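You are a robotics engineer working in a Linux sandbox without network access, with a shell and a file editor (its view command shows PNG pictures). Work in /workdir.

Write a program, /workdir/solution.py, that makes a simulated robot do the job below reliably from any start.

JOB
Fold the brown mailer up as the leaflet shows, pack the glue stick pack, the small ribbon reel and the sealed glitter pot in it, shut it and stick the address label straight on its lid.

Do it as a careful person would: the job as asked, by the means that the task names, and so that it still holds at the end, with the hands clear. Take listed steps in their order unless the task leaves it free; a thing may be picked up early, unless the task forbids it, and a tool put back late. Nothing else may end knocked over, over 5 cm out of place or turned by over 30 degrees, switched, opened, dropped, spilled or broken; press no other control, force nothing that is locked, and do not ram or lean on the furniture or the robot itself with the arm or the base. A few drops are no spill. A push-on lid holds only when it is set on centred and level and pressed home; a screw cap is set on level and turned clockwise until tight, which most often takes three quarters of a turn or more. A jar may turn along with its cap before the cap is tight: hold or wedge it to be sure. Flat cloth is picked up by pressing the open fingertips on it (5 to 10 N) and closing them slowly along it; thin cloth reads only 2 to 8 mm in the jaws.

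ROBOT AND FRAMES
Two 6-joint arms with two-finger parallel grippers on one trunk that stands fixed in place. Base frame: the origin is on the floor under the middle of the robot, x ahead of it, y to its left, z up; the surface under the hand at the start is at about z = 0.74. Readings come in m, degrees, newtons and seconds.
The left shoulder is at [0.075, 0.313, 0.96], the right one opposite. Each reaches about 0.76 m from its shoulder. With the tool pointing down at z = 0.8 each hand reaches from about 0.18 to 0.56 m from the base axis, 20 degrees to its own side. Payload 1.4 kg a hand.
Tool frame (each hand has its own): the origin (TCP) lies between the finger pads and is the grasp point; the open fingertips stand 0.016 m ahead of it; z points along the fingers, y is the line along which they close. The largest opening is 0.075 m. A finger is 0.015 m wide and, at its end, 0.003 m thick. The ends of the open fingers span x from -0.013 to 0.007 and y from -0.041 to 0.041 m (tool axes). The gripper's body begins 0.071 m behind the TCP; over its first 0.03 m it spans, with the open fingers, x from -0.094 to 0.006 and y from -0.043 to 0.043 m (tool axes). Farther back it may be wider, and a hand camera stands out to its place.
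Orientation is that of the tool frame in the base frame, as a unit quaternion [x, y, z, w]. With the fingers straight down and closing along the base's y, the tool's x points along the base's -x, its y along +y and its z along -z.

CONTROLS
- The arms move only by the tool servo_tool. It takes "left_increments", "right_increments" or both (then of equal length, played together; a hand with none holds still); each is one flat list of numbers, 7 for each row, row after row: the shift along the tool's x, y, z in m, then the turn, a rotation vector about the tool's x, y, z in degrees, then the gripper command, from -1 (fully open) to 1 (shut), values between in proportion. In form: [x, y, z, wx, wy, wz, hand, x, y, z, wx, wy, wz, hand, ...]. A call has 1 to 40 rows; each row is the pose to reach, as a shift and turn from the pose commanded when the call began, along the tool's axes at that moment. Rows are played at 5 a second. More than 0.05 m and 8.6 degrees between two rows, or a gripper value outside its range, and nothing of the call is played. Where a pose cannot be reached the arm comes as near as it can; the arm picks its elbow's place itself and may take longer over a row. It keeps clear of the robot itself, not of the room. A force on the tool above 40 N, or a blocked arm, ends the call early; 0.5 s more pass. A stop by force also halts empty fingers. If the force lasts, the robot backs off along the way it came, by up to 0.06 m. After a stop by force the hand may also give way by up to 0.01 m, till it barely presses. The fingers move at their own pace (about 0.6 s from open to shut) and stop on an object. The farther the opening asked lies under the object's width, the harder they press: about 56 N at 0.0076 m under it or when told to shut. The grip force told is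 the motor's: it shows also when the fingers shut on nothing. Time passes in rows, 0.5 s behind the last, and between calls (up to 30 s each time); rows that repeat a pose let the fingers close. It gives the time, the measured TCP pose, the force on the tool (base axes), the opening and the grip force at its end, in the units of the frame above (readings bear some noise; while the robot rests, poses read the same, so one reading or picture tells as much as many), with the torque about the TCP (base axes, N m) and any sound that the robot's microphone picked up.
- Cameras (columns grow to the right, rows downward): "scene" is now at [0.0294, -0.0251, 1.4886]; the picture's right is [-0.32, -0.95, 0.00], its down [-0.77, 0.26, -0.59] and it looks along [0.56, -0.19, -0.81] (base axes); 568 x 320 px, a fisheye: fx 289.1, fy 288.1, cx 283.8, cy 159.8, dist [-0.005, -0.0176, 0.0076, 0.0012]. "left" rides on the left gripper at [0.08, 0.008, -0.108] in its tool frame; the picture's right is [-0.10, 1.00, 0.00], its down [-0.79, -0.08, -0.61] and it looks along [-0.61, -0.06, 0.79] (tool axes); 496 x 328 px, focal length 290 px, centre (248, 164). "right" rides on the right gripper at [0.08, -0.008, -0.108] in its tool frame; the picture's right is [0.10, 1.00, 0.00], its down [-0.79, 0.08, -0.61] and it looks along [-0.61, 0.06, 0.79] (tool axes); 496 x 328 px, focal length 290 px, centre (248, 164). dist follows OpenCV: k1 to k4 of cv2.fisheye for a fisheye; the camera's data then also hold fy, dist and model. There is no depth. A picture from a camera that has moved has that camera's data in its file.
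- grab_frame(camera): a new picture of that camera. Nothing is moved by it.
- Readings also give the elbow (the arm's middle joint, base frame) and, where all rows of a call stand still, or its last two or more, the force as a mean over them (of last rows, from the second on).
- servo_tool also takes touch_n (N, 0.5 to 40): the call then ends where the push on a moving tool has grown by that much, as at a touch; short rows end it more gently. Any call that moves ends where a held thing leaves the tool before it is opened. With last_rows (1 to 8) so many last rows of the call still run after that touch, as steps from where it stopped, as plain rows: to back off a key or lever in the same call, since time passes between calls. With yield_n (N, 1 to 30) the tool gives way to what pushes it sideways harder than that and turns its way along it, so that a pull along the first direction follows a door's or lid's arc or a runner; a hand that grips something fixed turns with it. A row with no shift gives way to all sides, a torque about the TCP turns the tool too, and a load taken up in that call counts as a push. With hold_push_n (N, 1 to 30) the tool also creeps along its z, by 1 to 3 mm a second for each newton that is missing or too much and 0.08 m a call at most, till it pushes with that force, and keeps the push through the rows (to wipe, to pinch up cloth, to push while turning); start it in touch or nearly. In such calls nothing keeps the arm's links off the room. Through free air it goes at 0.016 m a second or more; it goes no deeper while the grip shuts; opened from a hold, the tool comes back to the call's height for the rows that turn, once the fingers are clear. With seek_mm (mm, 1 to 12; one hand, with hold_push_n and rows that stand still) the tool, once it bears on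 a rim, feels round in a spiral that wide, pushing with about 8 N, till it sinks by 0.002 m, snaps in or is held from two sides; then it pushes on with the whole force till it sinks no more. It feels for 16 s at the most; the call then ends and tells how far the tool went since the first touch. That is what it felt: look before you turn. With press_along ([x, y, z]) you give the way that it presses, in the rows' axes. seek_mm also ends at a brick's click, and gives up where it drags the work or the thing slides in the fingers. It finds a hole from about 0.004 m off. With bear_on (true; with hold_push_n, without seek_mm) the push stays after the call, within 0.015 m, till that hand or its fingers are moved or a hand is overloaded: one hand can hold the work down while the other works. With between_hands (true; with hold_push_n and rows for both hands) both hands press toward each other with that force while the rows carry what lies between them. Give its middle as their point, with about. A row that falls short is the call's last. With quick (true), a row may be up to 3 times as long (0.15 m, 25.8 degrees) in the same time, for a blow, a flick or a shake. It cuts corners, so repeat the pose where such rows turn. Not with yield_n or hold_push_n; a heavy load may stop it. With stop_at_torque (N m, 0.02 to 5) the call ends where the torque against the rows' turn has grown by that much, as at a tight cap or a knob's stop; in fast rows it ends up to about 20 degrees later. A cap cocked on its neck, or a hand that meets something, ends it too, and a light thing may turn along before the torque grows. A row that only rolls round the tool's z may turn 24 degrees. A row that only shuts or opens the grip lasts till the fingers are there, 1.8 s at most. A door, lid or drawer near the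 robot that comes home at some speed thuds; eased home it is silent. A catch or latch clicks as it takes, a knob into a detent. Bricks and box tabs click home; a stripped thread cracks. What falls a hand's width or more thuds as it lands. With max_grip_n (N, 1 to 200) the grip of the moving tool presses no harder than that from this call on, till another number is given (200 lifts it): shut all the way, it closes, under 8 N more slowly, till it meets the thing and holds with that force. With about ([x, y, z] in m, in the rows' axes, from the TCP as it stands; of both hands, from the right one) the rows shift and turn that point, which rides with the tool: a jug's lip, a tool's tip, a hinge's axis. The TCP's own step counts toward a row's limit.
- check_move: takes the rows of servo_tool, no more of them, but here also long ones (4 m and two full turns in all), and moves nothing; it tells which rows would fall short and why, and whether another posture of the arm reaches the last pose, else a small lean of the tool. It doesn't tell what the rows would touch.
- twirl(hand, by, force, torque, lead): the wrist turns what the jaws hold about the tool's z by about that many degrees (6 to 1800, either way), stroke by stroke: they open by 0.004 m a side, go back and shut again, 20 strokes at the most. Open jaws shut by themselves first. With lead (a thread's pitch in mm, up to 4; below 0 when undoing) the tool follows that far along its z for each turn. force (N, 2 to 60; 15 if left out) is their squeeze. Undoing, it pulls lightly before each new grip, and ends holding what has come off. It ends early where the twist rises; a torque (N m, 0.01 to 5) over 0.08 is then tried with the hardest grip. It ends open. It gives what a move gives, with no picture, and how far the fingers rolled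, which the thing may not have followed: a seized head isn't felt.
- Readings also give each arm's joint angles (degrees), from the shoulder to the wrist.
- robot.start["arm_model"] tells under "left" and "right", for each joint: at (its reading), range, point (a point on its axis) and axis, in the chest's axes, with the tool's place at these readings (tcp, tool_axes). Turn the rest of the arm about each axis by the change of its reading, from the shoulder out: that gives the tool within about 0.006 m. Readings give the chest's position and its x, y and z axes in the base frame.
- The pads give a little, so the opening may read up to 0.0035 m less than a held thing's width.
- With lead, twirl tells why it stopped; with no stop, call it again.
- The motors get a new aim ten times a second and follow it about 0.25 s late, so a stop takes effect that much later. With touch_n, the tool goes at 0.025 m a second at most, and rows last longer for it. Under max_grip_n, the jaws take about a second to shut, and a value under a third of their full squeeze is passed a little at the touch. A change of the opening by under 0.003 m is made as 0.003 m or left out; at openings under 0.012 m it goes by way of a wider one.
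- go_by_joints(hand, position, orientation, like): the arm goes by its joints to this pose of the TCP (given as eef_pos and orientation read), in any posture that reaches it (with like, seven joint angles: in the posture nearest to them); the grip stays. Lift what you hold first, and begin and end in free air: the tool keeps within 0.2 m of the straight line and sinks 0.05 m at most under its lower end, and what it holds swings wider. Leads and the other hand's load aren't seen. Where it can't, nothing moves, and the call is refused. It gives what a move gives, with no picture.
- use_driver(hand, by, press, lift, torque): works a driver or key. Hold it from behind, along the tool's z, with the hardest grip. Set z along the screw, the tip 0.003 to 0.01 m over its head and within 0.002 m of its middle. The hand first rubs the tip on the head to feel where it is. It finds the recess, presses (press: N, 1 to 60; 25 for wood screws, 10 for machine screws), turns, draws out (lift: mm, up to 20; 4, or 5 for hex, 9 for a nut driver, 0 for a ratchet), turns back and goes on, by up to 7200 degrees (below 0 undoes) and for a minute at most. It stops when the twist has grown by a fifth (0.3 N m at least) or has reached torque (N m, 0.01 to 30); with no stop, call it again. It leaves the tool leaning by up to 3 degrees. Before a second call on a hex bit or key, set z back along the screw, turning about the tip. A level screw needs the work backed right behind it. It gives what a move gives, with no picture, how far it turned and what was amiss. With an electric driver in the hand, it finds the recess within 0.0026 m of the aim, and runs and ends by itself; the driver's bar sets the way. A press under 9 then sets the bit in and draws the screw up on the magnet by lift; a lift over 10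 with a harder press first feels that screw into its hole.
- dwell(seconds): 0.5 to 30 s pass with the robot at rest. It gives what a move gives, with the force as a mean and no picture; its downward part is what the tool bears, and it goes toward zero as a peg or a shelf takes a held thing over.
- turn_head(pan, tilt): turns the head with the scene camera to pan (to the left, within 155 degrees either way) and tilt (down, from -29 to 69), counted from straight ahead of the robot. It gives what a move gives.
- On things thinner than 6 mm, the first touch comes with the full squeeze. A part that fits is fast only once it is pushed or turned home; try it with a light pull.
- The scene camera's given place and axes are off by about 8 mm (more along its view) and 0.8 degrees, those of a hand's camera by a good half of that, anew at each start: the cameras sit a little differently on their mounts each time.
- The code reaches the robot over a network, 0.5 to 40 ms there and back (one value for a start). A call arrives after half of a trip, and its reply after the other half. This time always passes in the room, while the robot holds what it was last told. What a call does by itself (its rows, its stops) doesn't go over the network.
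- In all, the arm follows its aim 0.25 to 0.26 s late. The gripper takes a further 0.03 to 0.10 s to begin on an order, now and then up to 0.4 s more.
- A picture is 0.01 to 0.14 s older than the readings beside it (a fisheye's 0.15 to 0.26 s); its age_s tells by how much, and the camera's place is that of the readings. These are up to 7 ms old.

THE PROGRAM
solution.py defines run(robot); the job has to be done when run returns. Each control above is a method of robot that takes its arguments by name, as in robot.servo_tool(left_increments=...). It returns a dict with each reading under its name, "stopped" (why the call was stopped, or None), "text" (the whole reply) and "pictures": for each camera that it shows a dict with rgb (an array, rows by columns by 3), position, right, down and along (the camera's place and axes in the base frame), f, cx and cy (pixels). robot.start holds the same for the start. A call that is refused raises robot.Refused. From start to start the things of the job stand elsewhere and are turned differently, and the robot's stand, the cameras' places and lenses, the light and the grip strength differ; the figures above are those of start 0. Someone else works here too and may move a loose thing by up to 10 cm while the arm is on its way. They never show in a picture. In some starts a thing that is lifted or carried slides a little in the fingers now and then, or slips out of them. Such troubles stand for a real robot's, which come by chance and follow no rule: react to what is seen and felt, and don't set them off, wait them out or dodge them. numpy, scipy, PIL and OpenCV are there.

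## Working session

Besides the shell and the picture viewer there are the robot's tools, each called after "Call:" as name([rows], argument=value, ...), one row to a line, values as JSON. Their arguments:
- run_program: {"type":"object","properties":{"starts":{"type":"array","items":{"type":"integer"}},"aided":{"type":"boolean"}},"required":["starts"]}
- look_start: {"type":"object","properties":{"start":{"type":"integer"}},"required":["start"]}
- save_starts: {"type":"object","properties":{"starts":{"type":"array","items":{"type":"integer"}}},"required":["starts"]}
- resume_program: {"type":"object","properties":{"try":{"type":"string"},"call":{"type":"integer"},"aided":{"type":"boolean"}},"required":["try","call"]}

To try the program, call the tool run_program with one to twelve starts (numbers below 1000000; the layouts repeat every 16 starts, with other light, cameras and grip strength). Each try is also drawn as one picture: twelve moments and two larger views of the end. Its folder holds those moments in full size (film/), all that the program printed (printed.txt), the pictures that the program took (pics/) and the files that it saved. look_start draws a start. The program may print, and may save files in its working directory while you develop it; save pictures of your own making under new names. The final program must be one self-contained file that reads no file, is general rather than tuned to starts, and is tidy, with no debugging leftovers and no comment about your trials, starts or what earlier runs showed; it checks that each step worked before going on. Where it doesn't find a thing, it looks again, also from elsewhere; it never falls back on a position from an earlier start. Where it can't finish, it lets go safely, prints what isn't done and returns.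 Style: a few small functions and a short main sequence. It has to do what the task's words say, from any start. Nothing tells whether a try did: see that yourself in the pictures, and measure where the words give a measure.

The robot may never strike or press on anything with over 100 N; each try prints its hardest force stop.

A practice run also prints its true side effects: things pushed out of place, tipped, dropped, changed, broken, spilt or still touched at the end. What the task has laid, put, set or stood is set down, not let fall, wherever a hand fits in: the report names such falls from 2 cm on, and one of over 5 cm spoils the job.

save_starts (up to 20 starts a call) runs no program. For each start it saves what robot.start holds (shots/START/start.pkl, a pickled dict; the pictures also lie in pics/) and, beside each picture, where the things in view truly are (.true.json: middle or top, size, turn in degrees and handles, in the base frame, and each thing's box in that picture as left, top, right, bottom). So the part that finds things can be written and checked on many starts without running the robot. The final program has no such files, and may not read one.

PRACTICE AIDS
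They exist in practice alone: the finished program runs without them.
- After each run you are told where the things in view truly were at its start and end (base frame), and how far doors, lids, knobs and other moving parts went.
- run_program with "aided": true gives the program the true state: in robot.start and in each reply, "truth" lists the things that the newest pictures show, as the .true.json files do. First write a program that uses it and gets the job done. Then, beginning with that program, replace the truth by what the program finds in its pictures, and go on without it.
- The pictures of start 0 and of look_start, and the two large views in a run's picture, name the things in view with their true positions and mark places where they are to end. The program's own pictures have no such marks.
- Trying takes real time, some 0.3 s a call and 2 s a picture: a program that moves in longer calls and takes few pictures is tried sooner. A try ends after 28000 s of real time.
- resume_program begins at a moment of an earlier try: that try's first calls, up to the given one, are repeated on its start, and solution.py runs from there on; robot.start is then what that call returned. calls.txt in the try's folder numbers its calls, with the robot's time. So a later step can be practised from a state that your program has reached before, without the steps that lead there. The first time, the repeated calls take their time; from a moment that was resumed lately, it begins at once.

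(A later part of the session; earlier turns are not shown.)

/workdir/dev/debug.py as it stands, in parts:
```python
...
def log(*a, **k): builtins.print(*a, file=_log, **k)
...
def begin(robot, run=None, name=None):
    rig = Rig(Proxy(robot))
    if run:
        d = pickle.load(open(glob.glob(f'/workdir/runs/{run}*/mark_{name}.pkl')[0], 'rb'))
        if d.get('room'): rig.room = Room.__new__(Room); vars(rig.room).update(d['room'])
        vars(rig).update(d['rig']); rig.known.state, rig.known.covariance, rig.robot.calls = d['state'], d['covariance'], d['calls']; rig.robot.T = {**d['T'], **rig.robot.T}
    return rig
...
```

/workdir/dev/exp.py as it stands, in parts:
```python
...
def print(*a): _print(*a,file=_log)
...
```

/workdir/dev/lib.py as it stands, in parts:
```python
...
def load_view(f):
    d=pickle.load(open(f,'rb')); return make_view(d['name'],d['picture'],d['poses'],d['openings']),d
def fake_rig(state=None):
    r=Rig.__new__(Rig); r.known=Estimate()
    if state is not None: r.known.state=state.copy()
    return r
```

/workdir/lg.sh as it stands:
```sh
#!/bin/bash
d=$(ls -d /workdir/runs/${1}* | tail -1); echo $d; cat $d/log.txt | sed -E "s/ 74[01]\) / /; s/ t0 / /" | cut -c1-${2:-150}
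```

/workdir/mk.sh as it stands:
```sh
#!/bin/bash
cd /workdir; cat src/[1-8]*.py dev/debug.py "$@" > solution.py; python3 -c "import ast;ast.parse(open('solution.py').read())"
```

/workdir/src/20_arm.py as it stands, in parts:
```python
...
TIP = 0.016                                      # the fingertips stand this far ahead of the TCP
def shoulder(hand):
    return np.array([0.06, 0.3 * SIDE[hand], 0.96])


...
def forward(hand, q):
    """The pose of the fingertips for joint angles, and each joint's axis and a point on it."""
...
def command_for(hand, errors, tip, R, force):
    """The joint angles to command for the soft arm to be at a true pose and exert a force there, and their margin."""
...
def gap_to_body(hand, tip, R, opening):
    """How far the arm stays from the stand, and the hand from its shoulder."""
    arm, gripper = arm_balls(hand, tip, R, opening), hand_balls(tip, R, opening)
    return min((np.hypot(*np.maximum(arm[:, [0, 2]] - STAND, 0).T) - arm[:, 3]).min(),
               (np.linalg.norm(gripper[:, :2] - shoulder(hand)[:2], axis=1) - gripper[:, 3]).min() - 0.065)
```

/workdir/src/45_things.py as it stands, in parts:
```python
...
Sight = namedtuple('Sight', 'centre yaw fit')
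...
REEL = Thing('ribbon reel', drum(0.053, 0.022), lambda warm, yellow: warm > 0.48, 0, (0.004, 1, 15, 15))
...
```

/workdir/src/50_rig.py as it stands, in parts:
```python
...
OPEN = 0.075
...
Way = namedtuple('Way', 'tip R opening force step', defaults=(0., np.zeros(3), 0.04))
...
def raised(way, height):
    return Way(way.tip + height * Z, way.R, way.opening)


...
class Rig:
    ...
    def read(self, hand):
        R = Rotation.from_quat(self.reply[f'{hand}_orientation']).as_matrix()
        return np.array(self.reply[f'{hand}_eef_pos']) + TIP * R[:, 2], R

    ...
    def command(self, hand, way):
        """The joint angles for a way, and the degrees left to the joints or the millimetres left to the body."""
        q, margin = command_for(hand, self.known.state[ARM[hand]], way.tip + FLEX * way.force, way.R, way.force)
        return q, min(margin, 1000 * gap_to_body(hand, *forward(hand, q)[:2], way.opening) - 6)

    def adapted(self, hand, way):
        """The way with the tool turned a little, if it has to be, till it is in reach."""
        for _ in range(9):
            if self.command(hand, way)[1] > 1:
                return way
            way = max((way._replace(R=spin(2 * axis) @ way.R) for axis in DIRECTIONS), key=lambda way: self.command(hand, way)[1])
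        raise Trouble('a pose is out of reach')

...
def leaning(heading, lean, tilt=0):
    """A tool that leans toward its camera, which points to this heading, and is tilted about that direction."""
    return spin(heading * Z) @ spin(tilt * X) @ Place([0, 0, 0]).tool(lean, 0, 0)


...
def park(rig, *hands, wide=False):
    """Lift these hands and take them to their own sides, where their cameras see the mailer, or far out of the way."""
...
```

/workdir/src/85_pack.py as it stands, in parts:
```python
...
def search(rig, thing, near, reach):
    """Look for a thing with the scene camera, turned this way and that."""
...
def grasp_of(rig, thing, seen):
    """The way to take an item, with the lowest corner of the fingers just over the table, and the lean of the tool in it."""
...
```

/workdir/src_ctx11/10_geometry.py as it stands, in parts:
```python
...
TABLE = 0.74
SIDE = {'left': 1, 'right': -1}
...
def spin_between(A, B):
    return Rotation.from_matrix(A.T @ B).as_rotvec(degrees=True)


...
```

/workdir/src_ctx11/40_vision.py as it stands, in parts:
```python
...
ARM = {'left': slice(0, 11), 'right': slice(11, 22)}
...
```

```bash
cd /workdir && ./lg.sh 097_start3 170 | sed -n '/== s10/,/== s13/p' | grep -v " look" | head -110
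```

```text
== s10: call 272, t=0 s, real 1446 s
-- 10 folding the right wing
273 hold_middle: l(4 13 14) e(2 -1 -4) F(-2 -2 1) w0 | (420 -45 -90 
274 press: l(-0 9 1) e(-2 -5 -5) F(-0 -2 17) w0 | (420 -45 -90 
275 bend_wing: r(173 100 169) e(-1 1 1) F(-2 -5 -0) w50 | (420 -45 -90 
277 bend_wing: r(108 100 105) e(-3 1 1) F(-0 -1 0) w50 | (420 -45 -90 
278 bend_wing: r(112 67 98) e(-0 3 -2) F(-0 6 -1) w50 | (420 -45 -90 back=92 lid=7 Rwing=10
279 bend_wing: r(108 56 95) e(-3 1 -2) F(0 5 0) w50 | (420 -45 -90 lid=10 Rwing=24
280 bend_wing: r(106 50 94) e(-3 2 -2) F(0 4 -0) w50 | (420 -45 -90 Rwing=37
281 bend_wing: r(100 46 95) e(-3 -0 -2) F(2 5 -2) w50 | (420 -45 -90 lid=8 Rwing=51
282 bend_wing: r(91 44 97) e(-4 -4 -1) F(3 -2 -0) w50 | (420 -45 -90 lid=4 Rwing=70
283 bend_wing: r(82 48 100) e(-5 -4 0) F(3 -1 0) w50 | (420 -45 -90 lid=2 Rwing=85
284 bend_wing: r(77 48 100) e(-3 -1 0) F(2 1 0) w50 | (420 -45 -90 lid=0 Rwing=97
285 bend_wing: r(67 43 98) e(1 0 -2) F(1 -2 1) w40 | (420 -45 -90 back=90 lid=-1 Rwing=116
286 bend_wing: r(59 40 94) e(7 -3 -5) F(1 1 0) w28 | (420 -45 -90 Rwing=130
287 bend_wing: r(54 47 95) e(7 -1 -5) F(2 -2 0) w15 | (420 -45 -90 Rwing=156
288 bend_wing: r(54 46 94) e(8 5 -6) F(2 3 -0) w5/55N | (420 -45 -90 lid=1 Rwing=172
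289 bend_wing: r(58 43 94) e(5 -2 -6) F(-0 -3 0) w30 | (420 -45 -90 lid=-0 Rwing=138
290 bend_wing: r(74 43 96) e(5 -1 -4) F(0 -0 -1) w45 | (420 -45 -90 Rwing=107
291 bend_wing: r(99 50 96) e(3 -2 -3) F(-1 -1 0) w50 | (420 -45 -90 Rwing=90
292 bend_wing: r(157 52 153) e(4 -0 -3) F(1 3 -1) w50 | (420 -45 -90 
293 fold_wing: l(-63 -46 142) e(-2 1 3) F(4 2 0) w0 | (420 -45 -90 
297 SURVEY lid 1>2/-1 Rwing 90>87/90 cpu1.1
== s11: call 297, t=0 s, real 1525 s
-- 11 folding the left wing
298 hold_middle: r(-3 15 21) e(-1 1 3) F(3 -2 1) w0 | (420 -45 -90 
299 press: r(-1 9 2) e(1 -5 -4) F(4 -4 21) w0 | (420 -45 -90 
300 bend_wing: l(-174 97 175) e(1 2 6) F(1 -7 0) w50 | (420 -45 -90 
302 bend_wing: l(-111 99 106) e(1 0 1) F(-0 -0 -0) w50 | (420 -45 -90 
303 bend_wing: l(-111 65 98) e(0 0 -4) F(1 7 -0) w50 | (420 -45 -90 back=91 Lwing=10 lid=5
304 bend_wing: l(-108 54 96) e(-0 -2 -7) F(-2 5 -0) w50 | (420 -45 -90 Lwing=24 lid=7
305 bend_wing: l(-104 47 96) e(-1 -3 -9) F(-2 4 -1) w50 | (420 -45 -90 Lwing=38
306 bend_wing: l(-94 43 99) e(2 -6 -9) F(-2 0 -1) w50 | (420 -45 -90 Lwing=59 lid=2
307 bend_wing: l(-86 51 109) e(4 -2 -1) F(-3 -2 1) w50 | (420 -45 -90 Lwing=62 lid=4
308 bend_wing: l(-83 53 108) e(1 4 2) F(-4 1 -1) w50 | (420 -45 -90 Lwing=66 lid=6
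309 bend_wing: l(-79 54 103) e(-5 10 -0) F(-5 3 -0) w50 | (420 -45 -90 Lwing=80 lid=4
310 bend_wing: l(-78 59 98) e(-15 17 -4) F(-7 4 -0) w40 | (420 -45 -90 Lwing=77
311 bend_wing: l(-76 60 98) e(-24 17 -4) F(-8 1 2) w28 | (421 -45 -90 Lwing=41 lid=3
312 bend_wing: l(-71 63 97) e(-31 18 -10) F(-10 -4 3) w14 | (424 -47 -93 lid=0
313 bend_wing: l(-49 52 99) e(-10 12 -7) F(-2 2 -1) w0 | (424 -48 -93 Lwing=39 lid=11
   >> the right forearm leant on something, up to 7 N
314 bend_wing: l(-52 57 106) e(-1 13 4) F(1 1 1) w30 | (424 -48 -93 lid=18
   >> the right forearm leant on something, up to 11 N
315 bend_wing: l(-62 62 110) e(5 18 7) F(5 3 -1) w44 | (424 -48 -93 lid=19
   >> the right forearm leant on something, up to 11 N
316 bend_wing: l(-95 56 107) e(-1 7 3) F(-1 1 -0) w50 | (424 -47 -92 Lwing=44 lid=8
317 bend_wing: l(-152 48 158) e(-2 3 -2) F(0 -2 -0) w50 | (424 -47 -92 Lwing=39 lid=7
318 fold_wing: r(60 -50 139) e(-2 -1 -1) F(-1 3 -0) w0 | (424 -47 -92 flap=1
322 SURVEY lid 2>10/7 Lwing 90>39/39 cpu1.0
   TROUBLE the left wing did not stay bent
326 SURVEY lid 10>10/7 Lwing 39>39/39 cpu1.1
327 hold_middle: r(0 14 18) e(2 -0 0) F(2 -1 1) w0 | (424 -47 -92 
328 press: r(-1 11 2) e(0 -3 -4) F(2 -3 20) w0 | (424 -47 -92 
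329 bend_wing: l(-175 89 175) e(-0 1 4) F(0 -3 -1) w50 | (424 -47 -92 
331 bend_wing: l(-109 91 108) e(2 -1 0) F(1 -0 0) w50 | (424 -47 -92 
332 bend_wing: l(-111 67 101) e(-0 -0 -2) F(-0 3 -1) w50 | (424 -47 -92 
333 bend_wing: l(-109 59 102) e(-1 0 -1) F(2 4 -1) w50 | (424 -47 -92 
334 bend_wing: l(-104 49 100) e(-1 -1 -1) F(-0 5 -2) w50 | (424 -47 -92 Lwing=42
335 bend_wing: l(-93 38 95) e(3 -6 -3) F(-0 4 -1) w50 | (424 -47 -92 Lwing=63
336 bend_wing: l(-84 39 99) e(7 -7 -0) F(-3 4 -1) w50 | (424 -47 -92 Lwing=76
337 bend_wing: l(-80 44 102) e(7 -1 3) F(-3 4 -2) w50 | (424 -47 -92 Lwing=82
338 bend_wing: l(-76 45 100) e(3 3 3) F(-3 4 -1) w50 | (424 -47 -92 Lwing=90
339 bend_wing: l(-67 40 96) e(-3 5 -2) F(-2 4 -2) w40 | (424 -47 -92 Lwing=113 lid=5
340 bend_wing: l(-59 37 94) e(-8 0 -4) F(-2 -1 -0) w28 | (424 -47 -92 back=90 Lwing=130
341 bend_wing: l(-54 41 94) e(-9 1 -6) F(-3 -1 0) w14 | (424 -47 -92 Linner=94 Lwing=156
342 bend_wing: l(-53 41 95) e(-9 6 -6) F(-2 2 0) w5/55N | (424 -47 -92 Ltop=85 Lwing=172 lid=8
343 bend_wing: l(-55 39 95) e(-4 1 -3) F(-1 -1 0) w30 | (424 -47 -92 Lwing=139 lid=6
344 bend_wing: l(-69 36 94) e(-2 -1 -4) F(-0 1 -0) w45 | (424 -47 -92 Lwing=109
345 bend_wing: l(-95 45 99) e(-1 2 0) F(0 -0 -0) w50 | (424 -47 -92 Lwing=90
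346 bend_wing: l(-151 41 153) e(-1 2 -3) F(1 0 -0) w50 | (424 -47 -92 
347 fold_wing: r(60 -47 135) e(-2 1 -4) F(-1 -1 -1) w0 | (425 -47 -92 
351 SURVEY lid 10>7/5 Lwing 90>81/90 cpu1.2
== s12: call 351, t=0 s, real 1707 s
-- 12 folding the tuck flap
352 hold_wall: l(-109 -23 100) e(1 0 -0) F(1 -1 0) w0 | (425 -47 -92 
354 hold_wall: l(-84 -15 72) e(0 2 1) F(-1 -3 0) w0 | (425 -47 -92 
355 hold_wall: l(-84 -19 53) e(-0 -2 -5) F(0 1 15) w0 | (425 -47 -92 Linner=84 Ltop=95
356 bend_flap: r(21 69 206) e(21 13 40) F(7 3 14) w40 | (425 -47 -92 flap=-1 lid=2
357 grip r(16 81 202) F(5 3 9) w0.0/42N | (427 -46 742) -91 flap=-4 lid=-9
   TROUBLE the flap was missed
358 retreat: l(-125 -35 116) e(0 -5 -4) F(3 1 -0) w0 | (425 -37 745) -88 t4 lid=-4
362 SURVEY lid 7>-0/-0 flap 0>0/-1 cpu2.3
363 hold_wall: l(-110 -24 100) e(0 -1 -0) F(-1 1 0) w0 | (344 12 -120 
365 hold_wall: l(-85 -17 69) e(-1 -1 -1) F(1 -3 1) w0 | (344 12 -120 
366 hold_wall: l(-83 -17 51) e(1 -0 -7) F(-0 -0 13) w0 | (344 12 -120 Rinner=91
367 bend_flap: r(-0 54 163) e(-0 -1 -3) F(-0 -1 -0) w40 | (344 12 742) -120 
368 grip r(0 54 162) F(1 -0 0) w2.1/54N | (344 12 -120 flap=3 lid=-2
369 bend_flap: r(-1 144 95) e(-1 3 -1) F(1 -1 3) w2/55N | (345 11 -119 back=87 flap=100 lid=-66
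370 wait 10 | (345 11 -119 Rtop=88
371 bend_flap: r(-1 116 138) e(-1 1 -3) F(1 -1 0) w2/56N | (345 12 742) -120 back=89 flap=58 lid=-40
372 grip r(-0 117 138) F(-0 0 -0) w30.0/0N | (345 12 742) -120 lid=-39
373 bend_flap: r(42 98 202) e(-2 2 -2) F(-1 -1 -1) w30 | (345 12 742) -120 
374 let_go: l(-79 -14 88) e(5 3 -0) F(-1 4 -0) w0 | (345 12 742) -120 
378 SURVEY lid -36>-39/-39 flap 57>56/58 cpu1.3
== s13: call 378, t=0 s, real 1824 s
```

```bash
cd /workdir && cat > dev/x3.py <<'E'
exec(open('/workdir/dev/lib.py').read())
v,d=load_view('/workdir/runs/097_start10/view0362.pkl'); rig=fake_rig(d['state']); print(d['state'][ARM['left']])
c=np.array([.209,.181,.761]); home=np.degrees(np.arctan2(*(shoulder('left')-c)[1::-1])); print('home',home)
for lean in -40,-30,-20,-10,0,12,22,32:
    o=''
    for turn in range(-180,181,20):
        R=leaning(home+turn,lean); tip=np.r_[c[:2],TABLE+0.003]; w=Way(tip,R,OPEN)
        q,m=command_for('left',rig.known.state[ARM['left']],tip,R,0*Z); g=1000*gap_to_body('left',*forward('left',q)[:2],OPEN)-6
        o+=f'{m:4.0f}/{g:<4.0f}'
    print(f'{lean:3d}',o)
print('   ',''.join(f'{t:6d}   ' for t in range(-180,181,20)))
rig.reply={'left_orientation':Rotation.from_matrix(d['poses']['left'][1]).as_quat(),'left_eef_pos':d['poses']['left'][0]}
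w,lean=grasp_of(rig,REEL,Sight(c,0,1)); print(w.R,lean, rig.command('left',w)); a=rig.adapted('left',w); print(a.R,rig.command('left',a))
E
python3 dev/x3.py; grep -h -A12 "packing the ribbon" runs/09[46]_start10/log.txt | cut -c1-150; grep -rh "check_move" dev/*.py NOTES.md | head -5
```

```text
[ 0.01  0.   -0.    0.41 -0.53 -0.97  0.23  0.5   4.01 -0.45  0.41]
home 141.38711702576452
-40 -130/-56   -8/-49    8/-49   23/-49   37/-50   49/-50   41/-30   34/-11   30/13    29/26    31/39    36/54    43/41    46/29    34/17    19/-7     4/-27  -27/-51 -130/-56 
-30  -97/-56   -9/-42    5/-42   18/-42   30/-42   41/-42   50/-25   45/-12   41/10    40/27    42/36    46/36    48/37    39/31    28/15    15/-6     1/-25  -17/-39  -97/-56 
-20  -57/-28  -18/-28    5/-28   15/-29   25/-30   34/-28   42/-25   47/-12   50/7     51/22    50/19    46/19    40/21    32/26    23/11    13/-7     2/-25  -26/-28  -57/-28 
-10  -58/-28  -26/-28    1/-28   15/-28   22/-28   28/-28   34/-25   38/-13   40/2     41/7     40/7     37/8     33/10    27/13    20/5     13/-9    -5/-25  -33/-28  -58/-28 
  0  -59/-28  -33/-28   -9/-28   13/-28   20/-28   24/-28   27/-25   29/-14   30/-3    31/-5    30/-5    28/-3    26/-1    23/1     19/-1     9/-11  -14/-25  -39/-28  -59/-28 
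 12  -60/-25  -40/-25  -20/-20    1/-25   21/-25   20/-25   19/-24   19/-15   18/-24   18/-25   18/-24   19/-22   19/-20   20/-17   17/-14   -3/-15  -23/-23  -44/-25  -60/-25 
 22  -61/-23  -44/-12  -27/-0    -9/-11   11/-21   19/-24   15/-20   11/-17    9/-32    8/-32    9/-32   12/-32   16/-32   20/-32    7/-32  -13/-19  -30/-22  -47/-25  -61/-23 
 32  -61/-11  -48/2    -34/19   -19/4     -1/-9    20/-16   12/-17    4/-18   -1/-32   -2/-44    0/-32    6/-32   14/-32   16/-32   -4/-32  -21/-23  -36/-21  -50/-19  -61/-11 
      -180     -160     -140     -120     -100      -80      -60      -40      -20        0       20       40       60       80      100      120      140      160      180   
[[-0.18  0.98  0.07]
 [ 0.91  0.2  -0.37]
 [-0.37  0.   -0.93]] 22 (array([ 35.86,   0.69, 164.1 ,  -5.66,  74.83, -41.78]), np.float64(-16.758381262219352))
[[-0.27  0.95 -0.15]
 [ 0.91  0.2  -0.37]
 [-0.32 -0.24 -0.92]] (array([ 28.57,  11.58, 151.43,  10.33,  66.51, -48.27]), np.float64(1.8983528799419949))
        try: out.append((c,Rs,g,ds,robot.check_move(**a)['text']))
        r=s.r.check_move(**{h+'_increments':[float(v) for p,R in poses for v in (*(R0.T@(p-p0)),*Rot.from_matrix(R0.T@R).as_rotvec(degrees=True),s.g[h])]})
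```

```bash
cd /workdir; grep -h "meet the robot" runs/09*/log.txt | cut -c1-200 | sort | uniq -c | head
```

```text
      2    >> left hand out of reach, approached as far as the arm can: row 12 (row 12: the arm would meet the robot's body; short by 0.022 m and 0.0 degrees)
      1    >> left hand out of reach, approached as far as the arm can: row 2 (row 2: the arm would meet the robot's body; short by 0.022 m and 5.0 degrees)
      1    >> left hand out of reach, approached as far as the arm can: row 2 (row 2: the arm would meet the robot's body; short by 0.027 m and 6.0 degrees)
      1    >> left hand out of reach, approached as far as the arm can: row 2 (row 2: the arm would meet the robot's body; short by 0.03 m and 6.0 degrees)
      1    >> left hand out of reach, approached as far as the arm can: row 26 (row 26: the arm would meet the robot's body; short by 0.008 m and 0.0 degrees) | stopped in row 26 (left hand): the arm was bloc
      1    >> left hand out of reach, approached as far as the arm can: row 32 (row 32: the arm would meet the robot's body; short by 0.008 m and 0.0 degrees) | stopped in row 32 (left hand): the arm was bloc
      1    >> right hand out of reach, approached as far as the arm can: row 11 (row 11: the arm would meet the robot's body; short by 0.007 m and 3.0 degrees)
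      1    >> right hand out of reach, approached as far as the arm can: row 11 (row 11: the arm would meet the robot's body; short by 0.009 m and 2.0 degrees)
      1    >> right hand out of reach, approached as far as the arm can: row 11 (row 11: the arm would meet the robot's body; short by 0.011 m and 4.0 degrees)
      1    >> right hand out of reach, approached as far as the arm can: row 11 (row 11: the arm would meet the robot's body; short by 0.012 m and 2.0 degrees)
```

```bash
cd /workdir && grep -l "check_move" runs/*/solution.py | head -5; grep -rh -i -E "would fall short|all rows|every row|rows? .* reach" runs/00*/printed.txt runs/01*/printed.txt runs/0[01]*/log.txt 2>/dev/null | cut -c1-260 | sort | uniq -c | sort -rn | head -8; grep -n -B3 -A8 "check_move" dev/exp.py | head -40
```

```text
runs/010_start14/solution.py
runs/011_start14/solution.py
runs/012_start14/solution.py
runs/013_start14/solution.py
runs/014_start9/solution.py
      1 {'stopped': None, 'text': "right hand would fall short: row 2, 3 (row 2: the arm would meet the robot's body; short by 0.112 m and 82.0 degrees; another posture of the arm reaches the last pose)", 'right hand would fall short': "row 2, 3 (row 2: the arm would 
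76-    def move(s,h,p,R=None,g=None,**kw): return s.play({h:[(p,R,g)]},**kw)
77-    def check(s,h,poses):
78-        p0,R0=s.cmd[h]
79:        r=s.r.check_move(**{h+'_increments':[float(v) for p,R in poses for v in (*(R0.T@(p-p0)),*Rot.from_matrix(R0.T@R).as_rotvec(degrees=True),s.g[h])]})
80-        return r
81-    def wait(s,t=0.5,tag='dwell'):
82-        s.last=s.r.dwell(seconds=t); s.note(s.last); s.show(tag,[])
```

```bash
cd /workdir && cp -r src src_ctx12 && cat > dev/t1.py <<'E'
def test(robot):
    rig = begin(robot); park(rig, *SIDE, wide=True); out = []
    for c in ([.209, .181], [.21, .30], [.21, .42], [.26, .30]):
        c = np.r_[c, TABLE + 0.003]; home = np.degrees(np.arctan2(*(shoulder('left') - c)[1::-1]))
        for lean in -30, -20, -10, 0, 12, 22:
            for turn in range(-120, 121, 30):
                R = leaning(home + turn, lean); w = Way(c, R, OPEN)
                q, m = command_for('left', rig.known.state[ARM['left']], c, R, 0 * Z)
                if m < 3: continue
                g = 1000 * gap_to_body('left', *forward('left', q)[:2], OPEN) - 6
                tip0, R0 = forward('left', rig.aim['left'])[:2]
                qs = list(np.linspace(rig.aim['left'], rig.command('left', raised(w, 0.14))[0], 5)[1:]) + [rig.command('left', raised(w, h))[0] for h in (0.1, 0.05, 0)]
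                rows = [float(v) for tip, R in (forward('left', q)[:2] for q in qs) for v in (*(R0.T @ (tip - TIP * R[:, 2] - tip0) + TIP * Z), *spin_between(R0, R), -1)]
                t = robot.check_move(left_increments=rows)['text']
                out.append((c, lean, turn, q, m, g, t))
    pickle.dump(out, open('out.pkl', 'wb'))
E
./mk.sh dev/t1.py
```

```text
(no output)
```

Call:
run_program(starts=[10])

```text
start 10: the program ran to its end; ended at 8 s after 198 calls; force stops 0; side effects: none; picture: runs/098_start10/film.png
truly, at the start (base frame, m): brown mailer middle [0.334, -0.08, 0.741], turned -132.0 degrees; glue stick pack middle [0.442, 0.246, 0.761], turned -96.0 degrees; brown mailer inside top [0.337, -0.083, 0.743], turned -132.0 degrees; small ribbon reel middle [0.218, 0.183, 0.76], turned 42.0 degrees; sealed glitter pot middle [0.372, 0.235, 0.765], turned -140.0 degrees; address label middle [0.312, -0.443, 0.815], turned -110.0 degrees; brown mailer right outer wall middle [0.257, -0.166, 0.741], turned to -0.0 degrees (shut 90.0, open 0.0); brown mailer right back ear middle [0.32, -0.211, 0.741], turned to 0.0 degrees (shut 90.0, open 0.0); brown mailer right wall top middle [0.238, -0.189, 0.741], turned to -0.0 degrees (shut 90.0, open 0.0); brown mailer right inner wall middle [0.218, -0.21, 0.741], turned to -0.0 degrees (shut 90.0, open 0.0); brown mailer back wall middle [0.392, -0.132, 0.741], turned to -0.0 degrees (shut 90.0, open 0.0); brown mailer right front ear middle [0.205, -0.11, 0.741], turned to -0.0 degrees (shut 90.0, open 0.0); brown mailer front wall middle [0.276, -0.029, 0.741], turned to 0.0 degrees (shut 90.0, open 0.0); brown mailer right lid wing middle [0.386, -0.255, 0.741],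 turned to 0.0 degrees (shut 90.0, open 0.0); brown mailer lid middle [0.449, -0.183, 0.741], turned to -0.0 degrees (shut 90.0, open 0.0); brown mailer left back ear middle [0.462, -0.051, 0.741], turned to 0.0 degrees (shut 90.0, open 0.0)
truly, at the end (base frame, m): brown mailer middle [0.334, -0.08, 0.741], turned -132.0 degrees; glue stick pack middle [0.442, 0.246, 0.761], turned -96.0 degrees; brown mailer inside top [0.337, -0.083, 0.743], turned -132.0 degrees; small ribbon reel middle [0.218, 0.183, 0.76], turned 42.0 degrees; sealed glitter pot middle [0.372, 0.235, 0.765], turned -140.0 degrees; address label middle [0.312, -0.443, 0.815], turned -110.0 degrees; label feeder middle [0.355, -0.459, 0.777], turned -110.0 degrees; order parts board middle [0.357, 0.254, 0.746], turned -96.0 degrees; brown mailer right inner wall middle [0.218, -0.21, 0.741], turned to -0.0 degrees (shut 90.0, open 0.0); brown mailer right lid wing middle [0.386, -0.255, 0.741], turned to 0.0 degrees (shut 90.0, open 0.0); brown mailer right back ear middle [0.32, -0.211, 0.741], turned to 0.0 degrees (shut 90.0, open 0.0); brown mailer right wall top middle [0.238, -0.189, 0.741], turned to -0.0 degrees (shut 90.0, open 0.0); brown mailer right outer wall middle [0.257, -0.166, 0.741], turned to -0.0 degrees (shut 90.0, open 0.0)
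truly, parts that move: brown mailer right outer wall turns from 90 (shut) to 0 (open) degrees: -0 at the start, -0 to -0 on the way, -0 at the end; brown mailer right back ear turns from 90 (shut) to 0 (open) degrees: 0 at the start, 0 to 0 on the way, 0 at the end; brown mailer right wall top turns from 90 (shut) to 0 (open) degrees: -0 at the start, -0 to -0 on the way, -0 at the end; brown mailer right inner wall turns from 90 (shut) to 0 (open) degrees: -0 at the start, -0 to -0 on the way, -0 at the end; brown mailer back wall turns from 90 (shut) to 0 (open) degrees: -0 at the start, -0 to -0 on the way, -0 at the end; brown mailer right front ear turns from 90 (shut) to 0 (open) degrees: -0 at the start, -0 to -0 on the way, -0 at the end; brown mailer front wall turns from 90 (shut) to 0 (open) degrees: 0 at the start, 0 to 0 on the way, 0 at the end; brown mailer right lid wing turns from 90 (shut) to 0 (open) degrees: 0 at the start, 0 to 0 on the way, 0 at the end
```

```bash
cd /workdir && python3 - <<'E'
import pickle,numpy as np,re
o=pickle.load(open('runs/098_start10/out.pkl','rb'))
print([t for *_,t in o if 'short' not in t][:1])
last=None
for c,lean,turn,q,m,g,t in o:
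    k=(tuple(c[:2]),lean)
    if k!=last: print(); print(c[:2],f'{lean:3d}',end=' ')
    last=k
    r=re.search(r'short: row ([\d, ]+) .*?: (.*?); short by ([\d.]+)',t)
    print(f'{turn}:{g:.0f}'+('ok' if not r else f"[{r[1].replace(', ','')} {'B' if 'body' in r[2] else r[2][:12]}]"),end=' ')
E
```

```text
['every row is in reach']

[0.209 0.181] -30 -120:-42[34567 joint 6 at i] -90:-42[4567 joint 6 at i] -60:-25[4567 joint 6 at i] -30:3ok 0:25ok 30:45ok 60:36ok 90:18ok 120:-10ok 
[0.209 0.181] -20 -120:-33[34567 joint 6 at i] -90:-32[4567 joint 6 at i] -60:-25[4567 joint 6 at i] -30:-1ok 0:25ok 30:29ok 60:30ok 90:15ok 120:-12ok 
[0.209 0.181] -10 -120:-28[34567 joint 6 at i] -90:-28[4567 joint 6 at i] -60:-25[4567 joint 6 at i] -30:-5ok 0:16ok 30:15ok 60:15ok 90:9ok 120:-13ok 
[0.209 0.181]   0 -120:-28[34567 joint 6 at i] -90:-28[4567 joint 6 at i] -60:-25[4567 joint 6 at i] -30:-10ok 0:2ok 30:2ok 60:2ok 90:1ok 120:-15[7 B] 
[0.209 0.181]  12 -90:-25[4567 joint 6 at i] -60:-24[4567 joint 6 at i] -30:-15[7 B] 0:-22[567 B] 30:-19[7 B] 60:-19[7 B] 90:-19[7 B] 
[0.209 0.181]  22 -90:-25[4567 joint 6 at i] -60:-22[4567 joint 6 at i] -30:-22[7 B] 0:-41[4567 B] 30:-32[67 B] 60:-32[7 B] 90:-32[7 B] 
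[0.21 0.3 ] -30 -120:-36[4567 B] -90:-16[4567 B] -60:13ok -30:32ok 0:47ok 30:32ok 60:13ok 90:-16ok 120:-36[567 B] 
[0.21 0.3 ] -20 -120:-28[4567 B] -90:-16[4567 joint 6 at i] -60:8ok -30:24ok 0:19ok 30:24ok 60:8ok 90:-16ok 120:-28[67 B] 
[0.21 0.3 ] -10 -120:-28[4567 joint 6 at i] -90:-16[4567 joint 6 at i] -60:2ok -30:4ok 0:-9ok 30:4ok 60:2ok 90:-16ok 120:-28[67 B] 
[0.21 0.3 ]   0 -120:-28[4567 joint 6 at i] -90:-16[4567 joint 6 at i] -60:-4ok -30:-11ok 0:-35[4567 B] 30:-11[67 B] 60:-4ok 90:-16ok 120:-28[67 B] 
[0.21 0.3 ]  12 -90:-16[4567 joint 6 at i] -60:-19[7 B] -30:-21[7 B] 0:-62[4567 B] 30:-21[567 B] 60:-19[7 B] 90:-16ok 
[0.21 0.3 ]  22 -90:-16[4567 joint 6 at i] -60:-32[7 B] 60:-32[7 B] 90:-16ok 
[0.21 0.42] -30 -120:-9[4567 joint 6 at i] -90:20ok -60:37ok -30:46ok 0:26ok 30:4ok 60:-25ok 90:-42[7 B] 120:-42[567 B] 
[0.21 0.42] -20 -120:-11[4567 joint 6 at i] -90:16ok -60:30ok -30:29ok 0:26ok 30:-0ok 60:-25ok 90:-32[7 B] 120:-33[67 B] 
[0.21 0.42] -10 -120:-12[4567 joint 6 at i] -90:10ok -60:15ok -30:15ok 0:16ok 30:-4ok 60:-25[7 B] 90:-28[7 B] 120:-28[67 B] 
[0.21 0.42]   0 -120:-14[4567 joint 6 at i] -90:2ok -60:2ok -30:2ok 0:2ok 30:-9ok 60:-25ok 90:-28[7 B] 120:-28[67 B] 
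[0.21 0.42]  12 -90:-19ok -60:-19ok -30:-19[7 B] 0:-20[567 B] 30:-14[7 B] 60:-23ok 90:-25[7 B] 
[0.21 0.42]  22 -90:-32[7 B] -60:-32[7 B] -30:-32[7 B] 0:-39[4567 B] 30:-21[7 B] 60:-21ok 90:-25[7 B] 
[0.26 0.3 ] -30 -120:-7[4567 joint 6 at i] -90:34[4567 joint 6 at i] -60:54ok -30:54ok 0:54ok 30:54ok 60:54ok 90:34ok 120:-7ok 
[0.26 0.3 ] -20 -120:-2[4567 joint 6 at i] -90:34[4567 joint 6 at i] -60:54ok -30:54ok 0:54ok 30:54ok 60:54ok 90:34ok 120:-2ok 
[0.26 0.3 ] -10 -120:4[4567 joint 6 at i] -90:34[4567 joint 6 at i] -60:52ok -30:41ok 0:35ok 30:41ok 60:52ok 90:34ok 120:4ok 
[0.26 0.3 ]   0 -120:9[4567 joint 6 at i] -90:34[4567 joint 6 at i] -60:42ok -30:16ok 0:8ok 30:16ok 60:42ok 90:34ok 120:9ok 
[0.26 0.3 ]  12 -90:34[4567 joint 6 at i] -60:22ok -30:-16[7 B] 0:-19[7 B] 30:-16[7 B] 60:22ok 90:34ok 
[0.26 0.3 ]  22 -90:34[4567 joint 6 at i] -60:11ok -30:-32[7 B] 0:-32[4567 B] 30:-32[7 B] 60:11ok 90:34ok 
```

```bash
cd /workdir && cat > lg.sh <<'E'
#!/bin/bash
d=/workdir/runs/${1}; [ -d $d ] || d=$(ls -d /workdir/runs/${1}* | tail -1); echo $d; cat $d/log.txt | sed -E "s/ 74[01]\) / /; s/ t0 / /" | cut -c1-${2:-150}
E
./lg.sh 097_start10 170 | sed -n '/== s13/,/== s14/p' | grep -v " look" | head -40;  ./lg.sh 097_start0 170 | sed -n '/== s14/,/== s15/p' | grep -v " look" | head -40
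```

```text
== s13: call 324, t=0 s, real 1537 s
-- 13 packing the glue stick pack
326   spot scene glue stick pack: (437 247 760) y-8.2 f0.90 | (442 246 761) y-96 t0
327 watch: l(-272 17 101) e(2 3 4) F(-1 -3 0) w75 | (423 -68 742) -90 
328   spot left glue stick pack: (435 256 760) y-5.1 f0.99 | (442 246 761) y-96 t0
329 watch: l(-283 12 96) e(-1 -2 -1) F(-1 2 1) w75 | (423 -68 742) -90 
330   spot left glue stick pack: (435 257 761) y-4.7 f0.98 | (442 246 761) y-96 t0
331 pick: l(-322 18 14) e(-2 1 10) F(1 -2 6) w58 | (423 -68 742) -90 
332 pick: l(-321 16 16) e(-1 -1 1) F(0 2 -1) w58 | (423 -68 742) -90 
333 grip l(-323 18 16) F(-0 2 0) w27.6/17N | (423 -68 742) -90 
   >> stopped in row 4 (left hand): the held thing left the tool; the commanded pose is now the measured one
   !! a move ended early: stopped in row 4 (left hand): the held thing left the tool; the commanded pose is now the measured one {'left': [25, 25]}
334 pick: l(-323 18 93) e(-2 1 3) F(1 -1 -1) w0 | (423 -68 742) -90 
   TROUBLE a move ended early: stopped in row 4 (left hand): the held thing left the tool; the commanded pose is now the measured one
335 retreat: l(-301 16 169) e(1 -0 -1) F(-1 -0 -1) w0 | (423 -68 742) -90 
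339 SURVEY lid -37>-36/-38 flap 54>54/56 cpu1.1
341   spot scene glue stick pack: (440 250 761) y-8.1 f0.90 | (444 247 761) y-95 t0
342 watch: l(-275 18 100) e(2 2 3) F(-2 -2 0) w75 | (423 -68 742) -90 
343   spot left glue stick pack: (438 257 760) y-4.8 f0.98 | (444 247 761) y-95 t0
344 watch: l(-286 15 98) e(-2 -2 0) F(-1 -2 0) w75 | (423 -68 742) -90 
345   spot left glue stick pack: (437 258 761) y-4.6 f0.98 | (444 247 761) y-95 t0
346 pick: l(-322 19 13) e(-0 0 10) F(-0 -2 6) w57 | (423 -68 742) -90 
347 pick: l(-320 21 16) e(1 2 2) F(0 3 -1) w57 | (423 -68 742) -90 
348 grip l(-322 22 16) F(0 -0 1) w27.4/17N | (423 -68 742) -90 
349 pick: l(-323 18 86) e(-1 -1 -3) F(-0 -1 -1) w27/17N | (423 -68 742) -90 
350 lay_in: l(2 -1 50) e(2 1 2) F(-2 -2 -0) w27/17N | (423 -68 742) -90 
351 lay_in: l(0 15 12) e(0 0 7) F(0 -1 4) w27/17N | (423 -68 -90 
352 lay_in: l(-1 30 12) e(-1 1 2) F(-0 -0 1) w27/17N | (423 -68 -90 
353 grip l(1 31 13) F(-1 -1 2) w34.9/0N | (424 -68 -90 
354 lay_in: l(1 -82 90) e(1 -2 -0) F(3 2 1) w36 | (425 -68 -90 
358 SURVEY lid -36>-37/-38 flap 54>54/56 cpu1.3
== s14: call 358, t=0 s, real 1644 s
== s14: call 347, t=0 s, real 1659 s
   items pack(7 30 12) y-180 reel(-345 162 20) y-143 t18 pot(-269 75 25) y-96 t0 label(367 47 75) y31 t0
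-- 14 packing the ribbon reel
349   spot scene ribbon reel: (580 313 760) y-90.0 f0.80 | (579 309 760) y126 t18
350 watch: l(-343 128 102) e(2 -3 1) F(0 -3 0) w75 | (411 -33 -91 
351   spot left ribbon reel: (589 315 756) y-90.0 f0.94 | (579 309 760) y126 t18
352 watch: l(-347 140 100) e(0 0 0) F(0 -2 -0) w75 | (411 -33 -91 
353   spot left ribbon reel: (587 317 756) y-90.0 f0.94 | (579 309 760) y126 t18
354 pick: l(-352 169 6) e(-1 2 1) F(-0 -3 1) w75 | (411 -33 -91 
355 pick: l(-352 169 6) e(-1 2 -0) F(-1 -1 -0) w75 | (411 -33 -91 
356 grip l(-352 167 7) F(0 -0 -1) w0.0/0N | (411 -33 -91 
357 grip l(-351 167 7) F(0 -1 -2) w75.1/0N | (411 -33 -91 
   TROUBLE the ribbon reel was missed
358 grip l(-352 167 7) F(0 0 0) w75.1/0N | (411 -33 -91 
359 retreat: l(-350 141 82) e(1 3 1) F(-1 -1 -0) w75 | (411 -33 -91 
363 SURVEY lid -36>-36/-38 flap 53>53/56 cpu1.3
365   spot scene ribbon reel: (598 225 760) y-90.0 f0.72 | (601 224 752) y76 t0
366 watch: l(-263 153 103) e(-0 2 3) F(-1 -5 -0) w75 | (411 -33 -91 
367   spot left ribbon reel: (602 230 757) y-90.0 f0.91 | (601 224 752) y76 t0
368 pick: l(-263 182 5) e(0 -1 1) F(-0 -1 3) w75 | (411 -33 -91 
369 pick: l(-263 182 6) e(1 -1 -0) F(1 2 2) w75 | (411 -33 -91 
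370 grip l(-264 181 6) F(0 3 2) w53.0/17N | (411 -33 -91 
371 pick: l(-264 181 78) e(-1 -2 -3) F(-1 -4 -0) w53/16N | (411 -33 -91 
372 lay_in: l(-13 -0 49) e(-1 2 1) F(2 3 -0) w53/17N | (410 -34 -92 lid=-36
373 lay_in: l(-23 -15 6) e(1 0 1) F(0 1 4) w53/16N | (410 -34 -92 
374 lay_in: l(-23 -2 6) e(1 -1 2) F(-2 -2 4) w53/16N | (415 -34 -93 
375 grip l(-22 -4 7) F(0 1 0) w60.9/0N | (415 -34 -93 Lwing=86
376 lay_in: l(-10 -81 87) e(2 -1 -3) F(3 3 -0) w61 | (415 -34 -93 
380 SURVEY lid -36>-35/-36 flap 53>54/56 cpu1.2
== s15: call 380, t=0 s, real 1762 s
```

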